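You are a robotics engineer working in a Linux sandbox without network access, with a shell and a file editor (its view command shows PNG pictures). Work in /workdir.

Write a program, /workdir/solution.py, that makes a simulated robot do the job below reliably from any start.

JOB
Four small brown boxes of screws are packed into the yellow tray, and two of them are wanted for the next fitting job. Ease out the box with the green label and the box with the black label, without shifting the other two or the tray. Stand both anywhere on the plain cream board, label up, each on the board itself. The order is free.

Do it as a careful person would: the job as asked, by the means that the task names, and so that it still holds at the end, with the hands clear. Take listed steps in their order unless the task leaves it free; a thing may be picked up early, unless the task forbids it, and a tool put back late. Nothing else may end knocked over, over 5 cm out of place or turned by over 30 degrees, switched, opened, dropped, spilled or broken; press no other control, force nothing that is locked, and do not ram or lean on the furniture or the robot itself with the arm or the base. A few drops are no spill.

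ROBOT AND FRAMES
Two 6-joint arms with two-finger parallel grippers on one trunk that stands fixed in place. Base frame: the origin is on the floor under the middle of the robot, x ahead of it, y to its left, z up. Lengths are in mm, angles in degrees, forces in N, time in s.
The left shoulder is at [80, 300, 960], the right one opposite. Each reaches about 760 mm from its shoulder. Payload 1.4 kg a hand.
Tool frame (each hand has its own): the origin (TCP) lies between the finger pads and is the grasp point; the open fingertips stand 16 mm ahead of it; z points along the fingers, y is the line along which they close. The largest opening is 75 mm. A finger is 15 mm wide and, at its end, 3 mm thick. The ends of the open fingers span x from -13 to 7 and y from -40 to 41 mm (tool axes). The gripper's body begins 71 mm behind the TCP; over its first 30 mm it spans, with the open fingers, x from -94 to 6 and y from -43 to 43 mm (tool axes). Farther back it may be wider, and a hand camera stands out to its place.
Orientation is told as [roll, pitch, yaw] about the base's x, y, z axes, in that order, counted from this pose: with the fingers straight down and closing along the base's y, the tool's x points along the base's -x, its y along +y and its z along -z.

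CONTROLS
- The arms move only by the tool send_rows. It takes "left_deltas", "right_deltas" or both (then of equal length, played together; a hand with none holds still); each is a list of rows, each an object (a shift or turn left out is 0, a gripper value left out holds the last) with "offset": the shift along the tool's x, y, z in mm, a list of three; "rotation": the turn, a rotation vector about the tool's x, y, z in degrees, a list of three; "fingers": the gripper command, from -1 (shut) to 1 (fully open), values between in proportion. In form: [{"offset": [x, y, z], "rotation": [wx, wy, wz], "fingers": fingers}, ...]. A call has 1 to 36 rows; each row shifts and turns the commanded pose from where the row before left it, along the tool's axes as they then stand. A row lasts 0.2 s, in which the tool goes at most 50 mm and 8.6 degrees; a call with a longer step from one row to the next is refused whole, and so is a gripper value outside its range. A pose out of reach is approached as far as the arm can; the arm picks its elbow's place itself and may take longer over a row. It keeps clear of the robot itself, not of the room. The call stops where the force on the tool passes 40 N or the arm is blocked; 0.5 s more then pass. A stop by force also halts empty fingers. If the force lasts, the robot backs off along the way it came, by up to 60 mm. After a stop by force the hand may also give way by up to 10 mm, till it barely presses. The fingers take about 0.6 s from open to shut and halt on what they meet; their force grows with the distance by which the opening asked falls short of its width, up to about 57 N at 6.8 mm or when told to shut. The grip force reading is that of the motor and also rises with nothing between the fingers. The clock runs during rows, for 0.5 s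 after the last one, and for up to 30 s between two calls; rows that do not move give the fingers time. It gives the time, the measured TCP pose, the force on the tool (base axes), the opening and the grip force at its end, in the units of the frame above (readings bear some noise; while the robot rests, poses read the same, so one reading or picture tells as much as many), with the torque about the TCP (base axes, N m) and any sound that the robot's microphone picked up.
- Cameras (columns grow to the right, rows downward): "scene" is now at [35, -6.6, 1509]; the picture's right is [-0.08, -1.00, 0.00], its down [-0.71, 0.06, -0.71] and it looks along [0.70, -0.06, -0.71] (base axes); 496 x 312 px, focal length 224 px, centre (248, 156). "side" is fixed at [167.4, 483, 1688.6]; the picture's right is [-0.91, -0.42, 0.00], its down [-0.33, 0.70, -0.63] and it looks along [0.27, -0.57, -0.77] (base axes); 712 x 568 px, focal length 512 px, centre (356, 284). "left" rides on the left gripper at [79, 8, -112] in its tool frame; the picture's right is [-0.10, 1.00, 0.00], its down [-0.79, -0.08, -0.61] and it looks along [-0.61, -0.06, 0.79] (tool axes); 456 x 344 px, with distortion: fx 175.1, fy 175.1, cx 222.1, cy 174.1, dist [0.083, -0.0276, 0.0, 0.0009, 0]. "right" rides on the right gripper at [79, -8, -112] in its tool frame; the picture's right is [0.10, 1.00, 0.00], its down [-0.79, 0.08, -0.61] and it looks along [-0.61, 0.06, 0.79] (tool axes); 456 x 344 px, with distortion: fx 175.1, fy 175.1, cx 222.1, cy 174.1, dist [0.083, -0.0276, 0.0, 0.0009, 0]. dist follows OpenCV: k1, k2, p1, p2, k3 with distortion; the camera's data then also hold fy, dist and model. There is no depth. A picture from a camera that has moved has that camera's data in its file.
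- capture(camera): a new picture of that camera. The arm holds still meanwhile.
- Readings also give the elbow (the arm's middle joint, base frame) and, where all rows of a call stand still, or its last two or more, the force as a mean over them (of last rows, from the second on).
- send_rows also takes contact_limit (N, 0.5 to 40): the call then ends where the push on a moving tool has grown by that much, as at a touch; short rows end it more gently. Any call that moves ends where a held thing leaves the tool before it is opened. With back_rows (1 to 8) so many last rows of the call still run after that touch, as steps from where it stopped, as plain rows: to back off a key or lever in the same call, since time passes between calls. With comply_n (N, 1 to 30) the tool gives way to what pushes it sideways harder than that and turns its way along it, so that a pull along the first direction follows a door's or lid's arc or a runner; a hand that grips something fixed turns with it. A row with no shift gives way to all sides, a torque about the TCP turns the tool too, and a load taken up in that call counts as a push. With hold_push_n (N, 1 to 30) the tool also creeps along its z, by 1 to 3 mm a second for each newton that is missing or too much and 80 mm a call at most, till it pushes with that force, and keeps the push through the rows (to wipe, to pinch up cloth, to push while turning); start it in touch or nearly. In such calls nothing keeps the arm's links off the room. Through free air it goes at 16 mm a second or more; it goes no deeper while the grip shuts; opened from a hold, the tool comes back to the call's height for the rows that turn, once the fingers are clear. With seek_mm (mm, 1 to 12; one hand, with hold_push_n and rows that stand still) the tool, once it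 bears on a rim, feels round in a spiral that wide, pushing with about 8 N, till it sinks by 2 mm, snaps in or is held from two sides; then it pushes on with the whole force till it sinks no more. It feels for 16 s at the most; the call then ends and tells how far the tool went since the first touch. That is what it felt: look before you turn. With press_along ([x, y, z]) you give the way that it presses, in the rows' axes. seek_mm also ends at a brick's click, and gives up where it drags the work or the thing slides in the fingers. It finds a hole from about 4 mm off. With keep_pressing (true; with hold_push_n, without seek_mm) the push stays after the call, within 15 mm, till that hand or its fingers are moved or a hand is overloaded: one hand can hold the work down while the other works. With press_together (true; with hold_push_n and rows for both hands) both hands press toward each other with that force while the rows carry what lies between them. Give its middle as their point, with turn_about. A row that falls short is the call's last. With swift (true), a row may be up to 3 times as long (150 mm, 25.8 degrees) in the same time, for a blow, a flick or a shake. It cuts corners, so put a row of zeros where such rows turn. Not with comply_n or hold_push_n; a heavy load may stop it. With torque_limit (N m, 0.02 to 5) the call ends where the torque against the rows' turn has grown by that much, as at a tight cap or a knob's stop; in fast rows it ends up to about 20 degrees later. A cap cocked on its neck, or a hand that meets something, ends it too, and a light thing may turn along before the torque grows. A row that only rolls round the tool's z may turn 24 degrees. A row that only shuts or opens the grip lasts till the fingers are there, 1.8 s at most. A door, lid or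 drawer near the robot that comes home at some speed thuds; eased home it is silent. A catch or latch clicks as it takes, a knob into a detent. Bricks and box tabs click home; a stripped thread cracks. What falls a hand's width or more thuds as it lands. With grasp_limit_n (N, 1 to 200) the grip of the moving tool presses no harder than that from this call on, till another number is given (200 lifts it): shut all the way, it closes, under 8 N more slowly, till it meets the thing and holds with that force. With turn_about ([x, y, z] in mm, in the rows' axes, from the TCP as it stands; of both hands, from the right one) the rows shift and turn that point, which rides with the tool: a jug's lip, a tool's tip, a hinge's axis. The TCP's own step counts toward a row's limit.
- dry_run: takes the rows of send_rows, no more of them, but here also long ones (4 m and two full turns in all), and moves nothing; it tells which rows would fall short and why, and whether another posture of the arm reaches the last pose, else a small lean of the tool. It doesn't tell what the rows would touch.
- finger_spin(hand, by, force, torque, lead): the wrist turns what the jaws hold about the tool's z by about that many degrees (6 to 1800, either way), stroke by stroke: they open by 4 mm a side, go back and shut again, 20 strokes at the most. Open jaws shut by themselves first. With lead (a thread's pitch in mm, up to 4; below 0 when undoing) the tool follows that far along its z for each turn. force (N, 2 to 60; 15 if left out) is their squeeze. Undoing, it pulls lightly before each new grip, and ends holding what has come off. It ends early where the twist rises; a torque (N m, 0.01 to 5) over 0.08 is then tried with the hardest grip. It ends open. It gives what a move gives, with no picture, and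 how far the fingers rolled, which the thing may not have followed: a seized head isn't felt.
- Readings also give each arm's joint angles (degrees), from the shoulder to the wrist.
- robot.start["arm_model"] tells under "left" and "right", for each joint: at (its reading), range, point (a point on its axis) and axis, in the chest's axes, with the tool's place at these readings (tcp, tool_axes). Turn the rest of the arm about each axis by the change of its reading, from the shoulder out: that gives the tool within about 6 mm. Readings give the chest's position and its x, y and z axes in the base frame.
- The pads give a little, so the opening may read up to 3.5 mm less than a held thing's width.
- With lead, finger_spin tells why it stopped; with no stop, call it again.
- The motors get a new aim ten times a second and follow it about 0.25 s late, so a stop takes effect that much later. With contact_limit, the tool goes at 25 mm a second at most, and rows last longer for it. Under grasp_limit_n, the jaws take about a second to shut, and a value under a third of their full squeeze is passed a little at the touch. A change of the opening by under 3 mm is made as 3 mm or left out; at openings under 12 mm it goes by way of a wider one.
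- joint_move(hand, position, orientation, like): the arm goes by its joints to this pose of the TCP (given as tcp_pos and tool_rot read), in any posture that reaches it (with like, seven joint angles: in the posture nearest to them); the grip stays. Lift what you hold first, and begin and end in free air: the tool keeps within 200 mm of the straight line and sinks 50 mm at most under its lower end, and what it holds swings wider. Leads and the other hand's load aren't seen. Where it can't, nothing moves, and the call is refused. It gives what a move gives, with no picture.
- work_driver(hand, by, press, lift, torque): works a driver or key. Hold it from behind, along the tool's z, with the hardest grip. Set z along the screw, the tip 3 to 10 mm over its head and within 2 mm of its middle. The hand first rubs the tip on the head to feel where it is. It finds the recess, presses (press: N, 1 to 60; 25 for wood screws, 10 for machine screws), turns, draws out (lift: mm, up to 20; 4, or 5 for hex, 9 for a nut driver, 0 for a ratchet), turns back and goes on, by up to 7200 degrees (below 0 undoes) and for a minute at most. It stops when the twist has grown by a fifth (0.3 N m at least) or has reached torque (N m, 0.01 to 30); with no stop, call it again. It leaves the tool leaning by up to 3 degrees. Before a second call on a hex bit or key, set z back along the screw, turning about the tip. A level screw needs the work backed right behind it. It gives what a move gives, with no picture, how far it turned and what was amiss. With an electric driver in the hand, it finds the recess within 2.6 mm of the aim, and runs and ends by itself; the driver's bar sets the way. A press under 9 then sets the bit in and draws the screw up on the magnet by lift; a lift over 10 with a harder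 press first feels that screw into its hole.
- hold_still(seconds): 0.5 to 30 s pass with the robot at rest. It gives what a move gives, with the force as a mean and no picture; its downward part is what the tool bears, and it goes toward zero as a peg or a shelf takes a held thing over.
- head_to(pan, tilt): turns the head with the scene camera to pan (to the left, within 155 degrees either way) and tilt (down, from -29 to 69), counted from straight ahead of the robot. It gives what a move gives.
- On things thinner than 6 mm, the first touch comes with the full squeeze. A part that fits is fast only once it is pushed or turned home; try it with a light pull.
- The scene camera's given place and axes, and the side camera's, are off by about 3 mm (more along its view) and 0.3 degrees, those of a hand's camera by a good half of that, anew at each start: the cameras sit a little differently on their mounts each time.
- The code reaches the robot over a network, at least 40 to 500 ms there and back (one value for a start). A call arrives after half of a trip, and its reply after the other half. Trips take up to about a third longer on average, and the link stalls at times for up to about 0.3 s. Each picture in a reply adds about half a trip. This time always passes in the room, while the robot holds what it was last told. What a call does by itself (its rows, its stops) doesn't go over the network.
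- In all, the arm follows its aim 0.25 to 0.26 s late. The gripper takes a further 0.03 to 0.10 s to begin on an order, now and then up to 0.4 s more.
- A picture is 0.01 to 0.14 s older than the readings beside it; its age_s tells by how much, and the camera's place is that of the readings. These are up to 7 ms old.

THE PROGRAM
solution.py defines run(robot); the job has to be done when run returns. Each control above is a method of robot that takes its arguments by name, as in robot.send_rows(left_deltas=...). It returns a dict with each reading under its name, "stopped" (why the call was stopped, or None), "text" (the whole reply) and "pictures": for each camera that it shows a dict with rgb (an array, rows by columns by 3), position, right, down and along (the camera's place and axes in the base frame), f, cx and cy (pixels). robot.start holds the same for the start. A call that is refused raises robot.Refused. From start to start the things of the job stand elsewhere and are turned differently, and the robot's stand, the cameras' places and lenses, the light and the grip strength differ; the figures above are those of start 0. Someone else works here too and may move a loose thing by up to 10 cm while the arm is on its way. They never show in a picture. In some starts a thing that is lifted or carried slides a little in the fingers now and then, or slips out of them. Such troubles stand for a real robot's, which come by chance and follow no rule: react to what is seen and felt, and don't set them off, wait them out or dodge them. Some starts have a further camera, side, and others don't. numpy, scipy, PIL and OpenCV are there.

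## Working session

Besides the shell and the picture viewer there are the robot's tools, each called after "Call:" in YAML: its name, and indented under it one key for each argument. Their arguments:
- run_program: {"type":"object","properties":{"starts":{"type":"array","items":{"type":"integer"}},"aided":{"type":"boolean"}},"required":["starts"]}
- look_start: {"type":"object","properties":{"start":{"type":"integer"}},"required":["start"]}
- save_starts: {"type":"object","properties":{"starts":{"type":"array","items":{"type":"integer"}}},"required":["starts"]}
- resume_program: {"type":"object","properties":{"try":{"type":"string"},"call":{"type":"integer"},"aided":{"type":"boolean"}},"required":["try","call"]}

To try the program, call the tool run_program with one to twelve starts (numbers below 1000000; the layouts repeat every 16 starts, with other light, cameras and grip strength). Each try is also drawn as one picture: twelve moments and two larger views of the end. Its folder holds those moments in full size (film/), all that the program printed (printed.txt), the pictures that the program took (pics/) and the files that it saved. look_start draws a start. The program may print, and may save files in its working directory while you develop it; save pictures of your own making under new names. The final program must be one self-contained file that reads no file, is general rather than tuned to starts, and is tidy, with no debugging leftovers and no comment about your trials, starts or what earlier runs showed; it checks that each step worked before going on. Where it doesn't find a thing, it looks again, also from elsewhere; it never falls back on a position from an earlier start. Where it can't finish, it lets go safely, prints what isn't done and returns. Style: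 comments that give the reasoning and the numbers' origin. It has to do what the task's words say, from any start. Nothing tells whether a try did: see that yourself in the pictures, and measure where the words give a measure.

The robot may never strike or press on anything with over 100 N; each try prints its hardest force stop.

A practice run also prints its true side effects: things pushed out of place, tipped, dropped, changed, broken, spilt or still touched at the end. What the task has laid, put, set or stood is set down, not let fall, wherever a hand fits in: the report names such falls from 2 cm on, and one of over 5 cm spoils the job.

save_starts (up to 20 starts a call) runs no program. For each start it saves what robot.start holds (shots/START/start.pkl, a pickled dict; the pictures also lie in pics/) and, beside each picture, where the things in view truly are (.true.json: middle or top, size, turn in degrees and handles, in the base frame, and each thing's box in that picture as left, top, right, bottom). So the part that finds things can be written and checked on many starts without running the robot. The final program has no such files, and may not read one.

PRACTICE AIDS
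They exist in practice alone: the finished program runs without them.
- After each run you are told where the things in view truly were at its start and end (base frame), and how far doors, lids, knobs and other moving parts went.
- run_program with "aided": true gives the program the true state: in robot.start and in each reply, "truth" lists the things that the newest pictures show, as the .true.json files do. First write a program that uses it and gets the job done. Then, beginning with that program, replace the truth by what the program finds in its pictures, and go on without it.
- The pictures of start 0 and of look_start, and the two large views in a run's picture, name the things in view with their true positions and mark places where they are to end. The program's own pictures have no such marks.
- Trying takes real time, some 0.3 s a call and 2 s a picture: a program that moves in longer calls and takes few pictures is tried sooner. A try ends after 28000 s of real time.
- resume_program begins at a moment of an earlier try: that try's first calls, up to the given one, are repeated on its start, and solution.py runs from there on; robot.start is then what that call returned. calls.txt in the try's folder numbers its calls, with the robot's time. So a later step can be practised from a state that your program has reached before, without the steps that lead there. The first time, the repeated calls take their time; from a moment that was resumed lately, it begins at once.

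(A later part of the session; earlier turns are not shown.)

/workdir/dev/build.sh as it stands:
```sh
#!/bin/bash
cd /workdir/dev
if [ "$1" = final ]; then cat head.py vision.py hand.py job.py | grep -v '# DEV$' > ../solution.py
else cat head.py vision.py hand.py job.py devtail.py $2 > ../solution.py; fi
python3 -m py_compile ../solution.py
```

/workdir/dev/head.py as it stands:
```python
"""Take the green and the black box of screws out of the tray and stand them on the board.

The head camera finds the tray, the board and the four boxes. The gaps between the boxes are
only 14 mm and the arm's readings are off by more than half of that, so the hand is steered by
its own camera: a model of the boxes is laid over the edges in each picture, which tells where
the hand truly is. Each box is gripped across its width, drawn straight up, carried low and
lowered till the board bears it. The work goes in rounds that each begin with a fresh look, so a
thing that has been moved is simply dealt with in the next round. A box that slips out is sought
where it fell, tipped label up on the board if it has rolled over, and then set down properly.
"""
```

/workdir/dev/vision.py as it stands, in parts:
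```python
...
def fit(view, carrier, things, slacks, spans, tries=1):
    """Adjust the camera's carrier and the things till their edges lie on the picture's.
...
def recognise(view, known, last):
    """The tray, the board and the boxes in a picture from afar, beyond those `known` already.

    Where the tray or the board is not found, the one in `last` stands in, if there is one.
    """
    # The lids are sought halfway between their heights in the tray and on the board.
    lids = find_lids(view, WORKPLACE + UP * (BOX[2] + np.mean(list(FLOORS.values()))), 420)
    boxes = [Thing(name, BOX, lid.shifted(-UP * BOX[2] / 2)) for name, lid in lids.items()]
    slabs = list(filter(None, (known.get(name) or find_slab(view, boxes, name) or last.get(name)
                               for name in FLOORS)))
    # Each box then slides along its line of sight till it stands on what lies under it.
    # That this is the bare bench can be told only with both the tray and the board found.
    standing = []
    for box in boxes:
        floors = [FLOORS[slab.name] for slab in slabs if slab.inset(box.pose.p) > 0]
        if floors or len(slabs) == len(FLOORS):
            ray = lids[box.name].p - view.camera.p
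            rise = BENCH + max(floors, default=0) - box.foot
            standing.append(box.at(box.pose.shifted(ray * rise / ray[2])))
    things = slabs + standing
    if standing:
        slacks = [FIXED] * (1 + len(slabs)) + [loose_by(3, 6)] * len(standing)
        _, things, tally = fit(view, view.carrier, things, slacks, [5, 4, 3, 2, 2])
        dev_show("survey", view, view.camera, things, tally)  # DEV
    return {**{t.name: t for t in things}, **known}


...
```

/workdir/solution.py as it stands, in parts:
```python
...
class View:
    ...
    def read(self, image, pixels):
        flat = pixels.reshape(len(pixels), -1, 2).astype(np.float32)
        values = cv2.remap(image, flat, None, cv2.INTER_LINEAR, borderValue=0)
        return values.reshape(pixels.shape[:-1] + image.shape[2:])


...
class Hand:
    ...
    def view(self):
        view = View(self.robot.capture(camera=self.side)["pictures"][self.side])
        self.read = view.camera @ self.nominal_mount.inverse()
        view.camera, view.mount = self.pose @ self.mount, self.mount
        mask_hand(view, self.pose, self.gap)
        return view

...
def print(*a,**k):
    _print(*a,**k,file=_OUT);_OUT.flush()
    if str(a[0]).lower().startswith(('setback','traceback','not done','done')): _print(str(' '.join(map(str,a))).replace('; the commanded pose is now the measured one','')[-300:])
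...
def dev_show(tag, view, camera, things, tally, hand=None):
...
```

Call:
run_program:
  starts: [1014,1003,1006,1007,1008,1012]
  aided: true

```text
start 1014: the program ran to its end; ended at 485 s after 194 calls; force stops 0; side effects: none; picture: runs/025_start1014/film.png
truly, at the start (base frame, mm): box of three and a half by sixteen screws middle [480.0, -173.0, 930.0], turned 180.0 degrees; cream panel offcut middle [451.0, 157.0, 909.0], turned -180.0 degrees; box of five by seventy screws middle [480.0, -247.0, 930.0], turned 180.0 degrees; box of four by thirty screws middle [480.0, -321.0, 930.0], turned 180.0 degrees; dowelled frame middle [420.0, -671.0, 915.0], turned -90.0 degrees; open-ended spanner middle [535.0, -621.0, 902.0], turned -86.0 degrees; parts tray middle [480.0, -210.0, 917.0], turned 90.0 degrees; abrasives drawer middle [539.0, 436.0, 782.0], slid to 0.0 (shut 0.0, open 336.0); frame stile middle [420.0, -784.0, 915.0], slid to 0.0 (shut 0.0, open 12.0); hinge borer switch middle [697.0, 405.0, 968.0], turned to -8.0 degrees (shut -8.0, open 8.0); hinge borer middle [610.0, 550.0, 1089.0], turned -90.0 degrees; hinge borer bit middle [648.0, 550.0, 1015.0], turned to 0.0 degrees (shut 0.0, open 360.0); disc sander switch middle [607.0, 20.0, 917.0], turned to -8.0 degrees (shut -8.0, open 8.0); box of four by forty screws middle [480.0, -99.0, 930.0], turned -180.0 degrees; worktop joint middle [660.0, -577.0, 919.0], turned -90.0 degrees
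truly, at the end (base frame, mm): box of three and a half by sixteen screws middle [465.0, 38.0, 945.0], turned -149.0 degrees; cream panel offcut middle [451.0, 157.0, 909.0], turned -180.0 degrees; box of five by seventy screws middle [437.0, 134.0, 945.0], turned -145.0 degrees; box of four by thirty screws middle [480.0, -321.0, 930.0], turned 180.0 degrees; dowelled frame middle [420.0, -671.0, 915.0], turned -90.0 degrees; open-ended spanner middle [535.0, -621.0, 902.0], turned -86.0 degrees; parts tray middle [480.0, -210.0, 917.0], turned 90.0 degrees; frame stile middle [420.0, -784.0, 915.0], slid to 0.0 (shut 0.0, open 12.0); abrasives drawer middle [539.0, 436.0, 782.0], slid to 0.0 (shut 0.0, open 336.0); hinge borer middle [610.0, 550.0, 1089.0], turned -90.0 degrees; hinge borer bit middle [648.0, 550.0, 1015.0], turned to 0.0 degrees (shut 0.0, open 360.0); borer clamp arm middle [580.0, 727.0, 1014.0], turned to 84.4 degrees (shut -2.0, open 87.0); worktop joint middle [660.0, -577.0, 919.0], turned -90.0 degrees; box of four by forty screws middle [480.0, -98.0, 930.0], turned 180.0 degrees; hinge borer head middle [675.0, 550.0, 1117.0], slid to -0.0 (shut 0.0, open 69.0); borer toggle clamp middle [580.0, 766.0, 1008.0], turned to 85.0 degrees (shut 0.0, open 85.0)
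truly, parts that move: abrasives drawer slides from 0 (shut) to 336 (open) mm: 0 at the start, 0 to 0 on the way, 0 at the end; frame stile slides from 0 (shut) to 12 (open) mm: 0 at the start, 0 to 0 on the way, 0 at the end; hinge borer switch turns from -8 (shut) to 8 (open) degrees: -8 at the start, -8 to -8 on the way, -8 at the end; hinge borer bit turns from 0 (shut) to 360 (open) degrees: 0 at the start, 0 to 0 on the way, 0 at the end; disc sander switch turns from -8 (shut) to 8 (open) degrees: -8 at the start, -8 to -8 on the way, -8 at the end; borer clamp arm turns from -2 (shut) to 87 (open) degrees: 84.4 at the start, 84.4 to 84.4 on the way, 84.4 at the end; hinge borer head slides from 0 (shut) to 69 (open) mm: -0 at the start, -0 to -0 on the way, -0 at the end; borer toggle clamp turns from 0 (shut) to 85 (open) degrees: 85 at the start, 85 to 85 on the way, 85 at the end
Setback: DROP ('black', 100)
Setback: stopped in row 14 (right hand): the held thing left the tool
Setback: the green box is no longer where it was seen
Setback: dropped at 106
Setback: the place for the box is no longer where it was seen
Setback: stopped in row 6 (right hand): the held thing left the tool
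Done: both boxes stand on the board.

start 1003: the program ran to its end; ended at 275 s after 134 calls; force stops 0; side effects: none; picture: runs/025_start1003/film.png
truly, at the start (base frame, mm): box of three and a half by sixteen screws middle [530.0, -223.0, 930.0], turned 180.0 degrees; cream panel offcut middle [541.0, 100.0, 909.0], turned -179.0 degrees; box of five by seventy screws middle [530.0, -297.0, 930.0], turned 180.0 degrees; parts tray middle [530.0, -260.0, 917.0], turned 90.0 degrees; box of four by thirty screws middle [530.0, -371.0, 930.0], turned 180.0 degrees; box of four by forty screws middle [530.0, -149.0, 930.0], turned -180.0 degrees; abrasives drawer middle [589.0, 386.0, 782.0], slid to 0.0 (shut 0.0, open 336.0); edging drawer middle [589.0, -147.0, 782.0], slid to 0.0 (shut 0.0, open 336.0); hinge borer middle [660.0, 500.0, 1089.0], turned -90.0 degrees; dowelled frame middle [470.0, -721.0, 915.0], turned -90.0 degrees; disc sander switch middle [657.0, -30.0, 917.0], turned to -8.0 degrees (shut -8.0, open 8.0)
truly, at the end (base frame, mm): box of three and a half by sixteen screws middle [527.0, 95.0, 945.0], turned -140.0 degrees; cream panel offcut middle [541.0, 100.0, 909.0], turned -179.0 degrees; box of five by seventy screws middle [548.0, -12.0, 945.0], turned -164.0 degrees; box of four by thirty screws middle [530.0, -371.0, 930.0], turned 180.0 degrees; dowelled frame middle [470.0, -721.0, 915.0], turned -90.0 degrees; parts tray middle [530.0, -260.0, 917.0], turned 90.0 degrees; open-ended spanner middle [585.0, -671.0, 902.0], turned -86.0 degrees; abrasives drawer middle [589.0, 386.0, 782.0], slid to 0.0 (shut 0.0, open 336.0); borer clamp arm middle [630.0, 677.0, 1014.0], turned to 84.4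 degrees (shut -2.0, open 87.0); box of four by forty screws middle [530.0, -149.0, 930.0], turned -180.0 degrees; hinge borer middle [660.0, 500.0, 1089.0], turned -90.0 degrees; frame stile middle [470.0, -834.0, 915.0], slid to 0.0 (shut 0.0, open 12.0)
truly, parts that move: abrasives drawer slides from 0 (shut) to 336 (open) mm: 0 at the start, 0 to 0 on the way, 0 at the end; edging drawer slides from 0 (shut) to 336 (open) mm: 0 at the start, 0 to 0 on the way, 0 at the end; disc sander switch turns from -8 (shut) to 8 (open) degrees: -8 at the start, -8 to -8 on the way, -8 at the end; borer clamp arm turns from -2 (shut) to 87 (open) degrees: 84.4 at the start, 84.4 to 84.4 on the way, 84.4 at the end; frame stile slides from 0 (shut) to 12 (open) mm: 0 at the start, 0 to 0 on the way, 0 at the end; edging iron dial turns from 0 (shut) to 120 (open) degrees: 0 at the start, 0 to 0 on the way, 0 at the end; disc sander disc turns from 0 (shut) to 360 (open) degrees: -0 at the start, -0 to -0 on the way, -0 at the end; worktop bolt nut turns from 0 (shut) to 1080 (open) degrees: -0 at the start, -0 to -0 on the way, -0 at the end
Setback: DROP ('green', 140)
Setback: dropped at 139
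Setback: stopped in row 7 (right hand): the held thing left the tool
Setback: stopped in row 1 (right hand): the held thing left the tool
Done: both boxes stand on the board.

start 1006: the program ran to its end; ended at 201 s after 94 calls; force stops 0; side effects: none; picture: runs/025_start1006/film.png
truly, at the start (base frame, mm): box of three and a half by sixteen screws middle [530.0, -123.0, 930.0], turned 180.0 degrees; cream panel offcut middle [487.0, 209.0, 909.0], turned 178.0 degrees; box of five by seventy screws middle [530.0, -197.0, 930.0], turned 180.0 degrees; box of four by thirty screws middle [530.0, -271.0, 930.0], turned 180.0 degrees; parts tray middle [530.0, -160.0, 917.0], turned 90.0 degrees; box of four by forty screws middle [530.0, -49.0, 930.0], turned -180.0 degrees; dowelled frame middle [470.0, -621.0, 915.0], turned -90.0 degrees; abrasives drawer middle [589.0, 486.0, 782.0], slid to 0.0 (shut 0.0, open 336.0); edging drawer middle [589.0, -47.0, 782.0], slid to 0.0 (shut 0.0, open 336.0); open-ended spanner middle [585.0, -571.0, 902.0], turned -86.0 degrees; disc sander switch middle [657.0, 70.0, 917.0], turned to -8.0 degrees (shut -8.0, open 8.0)
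truly, at the end (base frame, mm): box of three and a half by sixteen screws middle [463.0, 194.0, 945.0], turned -129.0 degrees; cream panel offcut middle [487.0, 209.0, 909.0], turned 178.0 degrees; box of five by seventy screws middle [500.0, 99.0, 945.0], turned -153.0 degrees; dowelled frame middle [470.0, -621.0, 915.0], turned -90.0 degrees; box of four by thirty screws middle [530.0, -271.0, 930.0], turned -180.0 degrees; frame stile middle [470.0, -734.0, 915.0], slid to 0.0 (shut 0.0, open 12.0); open-ended spanner middle [585.0, -571.0, 902.0], turned -86.0 degrees; abrasives drawer middle [589.0, 486.0, 782.0], slid to 0.0 (shut 0.0, open 336.0); parts tray middle [530.0, -160.0, 917.0], turned 90.0 degrees
truly, parts that move: abrasives drawer slides from 0 (shut) to 336 (open) mm: 0 at the start, 0 to 0 on the way, 0 at the end; edging drawer slides from 0 (shut) to 336 (open) mm: 0 at the start, 0 to 0 on the way, 0 at the end; disc sander switch turns from -8 (shut) to 8 (open) degrees: -8 at the start, -8 to -8 on the way, -8 at the end; frame stile slides from 0 (shut) to 12 (open) mm: 0 at the start, 0 to 0 on the way, 0 at the end; edging iron dial turns from 0 (shut) to 120 (open) degrees: 0 at the start, 0 to 0 on the way, 0 at the end; disc sander disc turns from 0 (shut) to 360 (open) degrees: -0 at the start, -0 to -0 on the way, -0 at the end; worktop bolt nut turns from 0 (shut) to 1080 (open) degrees: -0 at the start, -0 to -0 on the way, -0 at the end; hinge borer switch turns from -8 (shut) to 8 (open) degrees: -8 at the start, -8 to -8 on the way, -8 at the end
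Setback: DROP ('green', 186)
Setback: stopped in row 7 (right hand): the held thing left the tool
Done: both boxes stand on the board.

start 1007: the program ran to its end; ended at 391 s after 167 calls; force stops 0; side effects: none; picture: runs/025_start1007/film.png
truly, at the start (base frame, mm): box of three and a half by sixteen screws middle [530.0, -223.0, 930.0], turned 180.0 degrees; cream panel offcut middle [503.0, 99.0, 909.0], turned 0.0 degrees; box of five by seventy screws middle [530.0, -297.0, 930.0], turned 180.0 degrees; parts tray middle [530.0, -260.0, 917.0], turned 90.0 degrees; box of four by thirty screws middle [530.0, -371.0, 930.0], turned 180.0 degrees; box of four by forty screws middle [530.0, -149.0, 930.0], turned -180.0 degrees; abrasives drawer middle [589.0, 386.0, 782.0], slid to 0.0 (shut 0.0, open 336.0); edging drawer middle [589.0, -147.0, 782.0], slid to 0.0 (shut 0.0, open 336.0); hinge borer middle [660.0, 500.0, 1089.0], turned -90.0 degrees; dowelled frame middle [470.0, -721.0, 915.0], turned -90.0 degrees; disc sander switch middle [657.0, -30.0, 917.0], turned to -8.0 degrees (shut -8.0, open 8.0); hinge borer switch middle [747.0, 355.0, 968.0], turned to -8.0 degrees (shut -8.0, open 8.0)
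truly, at the end (base frame, mm): box of three and a half by sixteen screws middle [490.0, 107.0, 945.0], turned -137.0 degrees; cream panel offcut middle [503.0, 99.0, 909.0], turned 0.0 degrees; box of five by seventy screws middle [491.0, -5.0, 945.0], turned -161.0 degrees; box of four by thirty screws middle [530.0, -371.0, 930.0], turned 180.0 degrees; dowelled frame middle [470.0, -721.0, 915.0], turned -90.0 degrees; parts tray middle [530.0, -260.0, 917.0], turned 90.0 degrees; open-ended spanner middle [585.0, -671.0, 902.0], turned -86.0 degrees; abrasives drawer middle [589.0, 386.0, 782.0], slid to 0.0 (shut 0.0, open 336.0); borer clamp arm middle [630.0, 677.0, 1014.0], turned to 84.4 degrees (shut -2.0, open 87.0); box of four by forty screws middle [530.0, -149.0, 930.0], turned 180.0 degrees; hinge borer middle [660.0, 500.0, 1089.0], turned -90.0 degrees; hinge borer bit middle [698.0, 500.0, 1015.0], turned to 0.0 degrees (shut 0.0, open 360.0); frame stile middle [470.0, -834.0, 915.0], slid to 0.0 (shut 0.0, open 12.0)
truly, parts that move: abrasives drawer slides from 0 (shut) to 336 (open) mm: 0 at the start, 0 to 0 on the way, 0 at the end; edging drawer slides from 0 (shut) to 336 (open) mm: 0 at the start, 0 to 0 on the way, 0 at the end; disc sander switch turns from -8 (shut) to 8 (open) degrees: -8 at the start, -8 to -8 on the way, -8 at the end; hinge borer switch turns from -8 (shut) to 8 (open) degrees: -8 at the start, -8 to -8 on the way, -8 at the end; borer clamp arm turns from -2 (shut) to 87 (open) degrees: 84.4 at the start, 84.4 to 84.4 on the way, 84.4 at the end; hinge borer bit turns from 0 (shut) to 360 (open) degrees: 0 at the start, 0 to 0 on the way, 0 at the end; frame stile slides from 0 (shut) to 12 (open) mm: 0 at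 the start, 0 to 0 on the way, 0 at the end; edging iron dial turns from 0 (shut) to 120 (open) degrees: 0 at the start, 0 to 0 on the way, 0 at the end
Setback: DROP ('green', 202)
Setback: stopped in row 5 (right hand): the held thing left the tool
Setback: dropped at 199
Setback: stopped in row 4 (right hand): the held thing left the tool
Done: both boxes stand on the board.

start 1008: the program ran to its end; ended at 189 s after 86 calls; force stops 0; side effects: none; picture: runs/025_start1008/film.png
truly, at the start (base frame, mm): box of three and a half by sixteen screws middle [530.0, -223.0, 930.0], turned 180.0 degrees; cream panel offcut middle [519.0, 114.0, 909.0], turned -177.0 degrees; box of five by seventy screws middle [530.0, -297.0, 930.0], turned 180.0 degrees; parts tray middle [530.0, -260.0, 917.0], turned 90.0 degrees; box of four by thirty screws middle [530.0, -371.0, 930.0], turned 180.0 degrees; box of four by forty screws middle [530.0, -149.0, 930.0], turned -180.0 degrees; abrasives drawer middle [589.0, 386.0, 782.0], slid to 0.0 (shut 0.0, open 336.0); edging drawer middle [589.0, -147.0, 782.0], slid to 0.0 (shut 0.0, open 336.0); hinge borer middle [660.0, 500.0, 1089.0], turned -90.0 degrees; dowelled frame middle [470.0, -721.0, 915.0], turned -90.0 degrees; disc sander switch middle [657.0, -30.0, 917.0], turned to -8.0 degrees (shut -8.0, open 8.0)
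truly, at the end (base frame, mm): box of three and a half by sixteen screws middle [502.0, 83.0, 945.0], turned -153.0 degrees; cream panel offcut middle [519.0, 114.0, 909.0], turned -177.0 degrees; box of five by seventy screws middle [544.0, -3.0, 945.0], turned -164.0 degrees; box of four by thirty screws middle [530.0, -371.0, 930.0], turned 180.0 degrees; dowelled frame middle [470.0, -721.0, 915.0], turned -90.0 degrees; parts tray middle [530.0, -260.0, 917.0], turned 90.0 degrees; open-ended spanner middle [585.0, -671.0, 902.0], turned -86.0 degrees; borer clamp arm middle [630.0, 677.0, 1014.0], turned to 84.4 degrees (shut -2.0, open 87.0); box of four by forty screws middle [530.0, -149.0, 930.0], turned 180.0 degrees; abrasives drawer middle [589.0, 386.0, 782.0], slid to 0.0 (shut 0.0, open 336.0); frame stile middle [470.0, -834.0, 915.0], slid to 0.0 (shut 0.0, open 12.0); hinge borer middle [660.0, 500.0, 1089.0], turned -90.0 degrees
truly, parts that move: abrasives drawer slides from 0 (shut) to 336 (open) mm: 0 at the start, 0 to 0 on the way, 0 at the end; edging drawer slides from 0 (shut) to 336 (open) mm: 0 at the start, 0 to 0 on the way, 0 at the end; disc sander switch turns from -8 (shut) to 8 (open) degrees: -8 at the start, -8 to -8 on the way, -8 at the end; borer clamp arm turns from -2 (shut) to 87 (open) degrees: 84.4 at the start, 84.4 to 84.4 on the way, 84.4 at the end; frame stile slides from 0 (shut) to 12 (open) mm: 0 at the start, 0 to 0 on the way, 0 at the end; edging iron dial turns from 0 (shut) to 120 (open) degrees: 0 at the start, 0 to 0 on the way, 0 at the end; disc sander disc turns from 0 (shut) to 360 (open) degrees: -0 at the start, -0 to -0 on the way, -0 at the end; worktop bolt nut turns from 0 (shut) to 1080 (open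) degrees: -0 at the start, -0 to -0 on the way, -0 at the end
Setback: DROP ('green', 220)
Setback: dropped at 219
Done: both boxes stand on the board.

start 1012: the program ran to its end; ended at 404 s after 151 calls; force stops 0; side effects: none; picture: runs/025_start1012/film.png
truly, at the start (base frame, mm): box of three and a half by sixteen screws middle [530.0, -223.0, 930.0], turned 180.0 degrees; cream panel offcut middle [531.0, 99.0, 909.0], turned -179.0 degrees; box of five by seventy screws middle [530.0, -297.0, 930.0], turned 180.0 degrees; parts tray middle [530.0, -260.0, 917.0], turned 90.0 degrees; box of four by thirty screws middle [530.0, -371.0, 930.0], turned 180.0 degrees; box of four by forty screws middle [530.0, -149.0, 930.0], turned -180.0 degrees; abrasives drawer middle [589.0, 386.0, 782.0], slid to 0.0 (shut 0.0, open 336.0); edging drawer middle [589.0, -147.0, 782.0], slid to 0.0 (shut 0.0, open 336.0); hinge borer middle [660.0, 500.0, 1089.0], turned -90.0 degrees; dowelled frame middle [470.0, -721.0, 915.0], turned -90.0 degrees; disc sander switch middle [657.0, -30.0, 917.0], turned to -8.0 degrees (shut -8.0, open 8.0)
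truly, at the end (base frame, mm): box of three and a half by sixteen screws middle [519.0, 104.0, 945.0], turned 155.0 degrees; cream panel offcut middle [531.0, 99.0, 909.0], turned -179.0 degrees; box of five by seventy screws middle [526.0, -9.0, 945.0], turned -164.0 degrees; box of four by thirty screws middle [530.0, -371.0, 930.0], turned -180.0 degrees; dowelled frame middle [470.0, -721.0, 915.0], turned -90.0 degrees; parts tray middle [530.0, -260.0, 917.0], turned 90.0 degrees; open-ended spanner middle [585.0, -671.0, 902.0], turned -86.0 degrees; borer clamp arm middle [630.0, 677.0, 1014.0], turned to 84.4 degrees (shut -2.0, open 87.0); abrasives drawer middle [589.0, 386.0, 782.0], slid to 0.0 (shut 0.0, open 336.0); box of four by forty screws middle [530.0, -149.0, 930.0], turned 180.0 degrees; hinge borer middle [660.0, 500.0, 1089.0], turned -90.0 degrees; frame stile middle [470.0, -834.0, 915.0], slid to 0.0 (shut 0.0, open 12.0)
truly, parts that move: abrasives drawer slides from 0 (shut) to 336 (open) mm: 0 at the start, 0 to 0 on the way, 0 at the end; edging drawer slides from 0 (shut) to 336 (open) mm: 0 at the start, 0 to 0 on the way, 0 at the end; disc sander switch turns from -8 (shut) to 8 (open) degrees: -8 at the start, -8 to -8 on the way, -8 at the end; borer clamp arm turns from -2 (shut) to 87 (open) degrees: 84.4 at the start, 84.4 to 84.4 on the way, 84.4 at the end; hinge borer bit turns from 0 (shut) to 360 (open) degrees: 0 at the start, 0 to 0 on the way, 0 at the end; frame stile slides from 0 (shut) to 12 (open) mm: 0 at the start, 0 to 0 on the way, 0 at the end; edging iron dial turns from 0 (shut) to 120 (open) degrees: 0 at the start, 0 to 0 on the way, 0 at the end; disc sander disc turns from 0 (shut) to 360 (open)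 degrees: -0 at the start, -0 to -0 on the way, -0 at the end
Setback: DROP ('green', 150)
Setback: dropped at 140
Setback: the green box is no longer where it was seen
Done: both boxes stand on the board.
```

```bash
cd /workdir/dev && ./build.sh final && cd .. && wc -l solution.py && grep -n -i "DEV\|truth\|trial\|start [0-9]\|pickle\|open(\|dev_\|run [0-9]" solution.py; awk 'length>118{print FILENAME":"FNR": "length}' solution.py; python3 -m pyflakes solution.py 2>&1 | head; python3 - <<'E'
import ast,re
src=open('/workdir/solution.py').read();t=ast.parse(src)
names=[n.name for n in ast.walk(t) if isinstance(n,(ast.FunctionDef,ast.ClassDef))]+[x.id for n in t.body if isinstance(n,ast.Assign) for y in n.targets for x in ast.walk(y) if isinstance(x,ast.Name)]
print('unused',[n for n in names if len(re.findall(r'\b'+n+r'\b',src))<2 and not n.startswith('__')])
for f in ast.walk(t):
    if isinstance(f,ast.FunctionDef):
        st={n.id for n in ast.walk(f) if isinstance(n,ast.Name) and isinstance(n.ctx,ast.Store)}|{a.arg for a in f.args.args}
        ld={n.id for n in ast.walk(f) if isinstance(n,ast.Name) and isinstance(n.ctx,ast.Load)}
        if st-ld-{'_','self'}: print(f.name,st-ld-{'_','self'})
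attrs={n.attr for n in ast.walk(t) if isinstance(n,ast.Attribute) and isinstance(n.ctx,ast.Store)}
print('attrs',attrs-{n.attr for n in ast.walk(t) if isinstance(n,ast.Attribute) and isinstance(n.ctx,ast.Load)})
E
grep -n "print(" solution.py; sed -n '/def spot/,/def outward/p;/def seek/,/def approach/p' solution.py
```

```text
1312 solution.py
python3.13: No module named pyflakes
unused []
recognise {'tally'}
attrs set()
1297:            print("Setback:", why)
1310:        print(f"Not done: the box with the {name} label was not seen standing on the board.")
1312:        print("Done: both boxes stand on the board.")
    def spot(self, box, grip, plan):
        """Where to stand the box so that the other wanted one has room too, or None.

        `grip` is the hand's pose in the box's frame.
        """
        _, reserve, edge, gap = plan
        board, arm, tip = self.things["board"], self.hand.arm, np.sign(box.turns)
        others = [other.outline() for other in self.boxes(but=box.name)]
        spots, swings = [], sorted({0, -15, 15, -30 * tip}, key=abs)
        for u, v, swing in itertools.product(range(-48, 49, 4), range(-132, 133, 4), swings):
            p = board.pose.out([u, v, board.half[2] + box.half[2]])
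            there = box.at(level(p, arm.heading(p) + swing - grip.yaw))
            hand = there.pose.shifted(UP * HEADROOM) @ grip
            if arm.reserve(hand) > reserve and board.inset(there.outline()).min() > edge:
                # The camera trails low, 140 mm behind the fingers, and needs its own room.
                # Tipping a box up swings it 120 mm sideways, and the fingers by 56 mm.
                camera = level(hand.p, hand.yaw).out(CORNERS * (60, 20 + 60 * abs(tip), 0) - (100, 60 * tip, 0))
                room = there.pose.out(CORNERS * (box.half + (0, 28 * abs(tip), 0)) - (0, 28 * tip, 0))
                apart = min([75] + [clearance(np.array([room, camera]), other).min() for other in others])
                if apart > gap:
                    merit = arm.reserve(hand) - abs(swing) / 5 + 3 * apart * abs(tip)
                    spots.append((merit, there.pose, room, camera))
        spots.sort(key=lambda s: -s[0])
        if tip or set(self.left_to_do()) <= {box.name}:
            return spots[0][1] if spots else None
        # The first box goes beyond the second's place, so that nothing is carried over it.
        shapes = np.array([s[2:] for s in spots])
        way = np.array([np.linalg.norm(s[1].p - self.home.p) for s in spots])
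        for i in range(1, len(spots)):
            first, second = np.where(way[i] > way[:i], [[i] * i, range(i)], [range(i), [i] * i])
            free = clearance(shapes[first, :1], shapes[second]).min(1) > gap + 6
            if free.any():
                return spots[first[free.argmax()]][1]
        return None

    def outward(self, pose):
    def seek(self, name):
        """Find a box that has fallen. It may lie aslant, on its side or on another box."""
        box = self.things.pop(name, None)
        for along, across in ((0, 0), (-50, 40), (50, -40), (0, 90)):
            place = self.fallen[name].nudged([along, across, 0, 0, 0, 0])
            under = [t.top for t in self.boxes() if t.inset(place.p) > -10]
            near = level([*place.p[:2], max([BENCH + BOARD[2]] + under) + BOX[2]], place.yaw)
            for _ in range(3):
                view = self.hover(near)
                self.look(list(self.things), view, far=True)
                box = find_fallen(view, name, near, self.things, box)
                if not box:
                    break
                # A find counts only in the middle of the view, where a label could not be hidden.
                if np.linalg.norm((box.pose.p - near.p)[:2]) < 25:
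                    self.things[name], self.fallen[name] = box, box.pose
                    return
                near = level([*box.pose.p[:2], max(BENCH + BOARD[2] + BOX[2], box.top)], box.pose.yaw)
        raise Setback(f"the {name} box is not found where it fell")

    def approach(self, name):
```

```bash
cd /workdir/dev && python3 - <<'E'
s=open('vision.py').read()
s=s.replace('''        _, things, tally = fit(view, view.carrier, things, slacks, [5, 4, 3, 2, 2])
        dev_show("survey", view, view.camera, things, tally)  # DEV
''','''        _, things, _ = fit(view, view.carrier, things, slacks, [5, 4, 3, 2, 2])
        dev_show("survey", view, view.camera, things, _)  # DEV
''')
open('vision.py','w').write(s)
E
./build.sh final && cp ../solution.py solution_026.py && md5sum ../solution.py
```

```text
f1c106ae77ad34de3044b859178ad8db  ../solution.py
```

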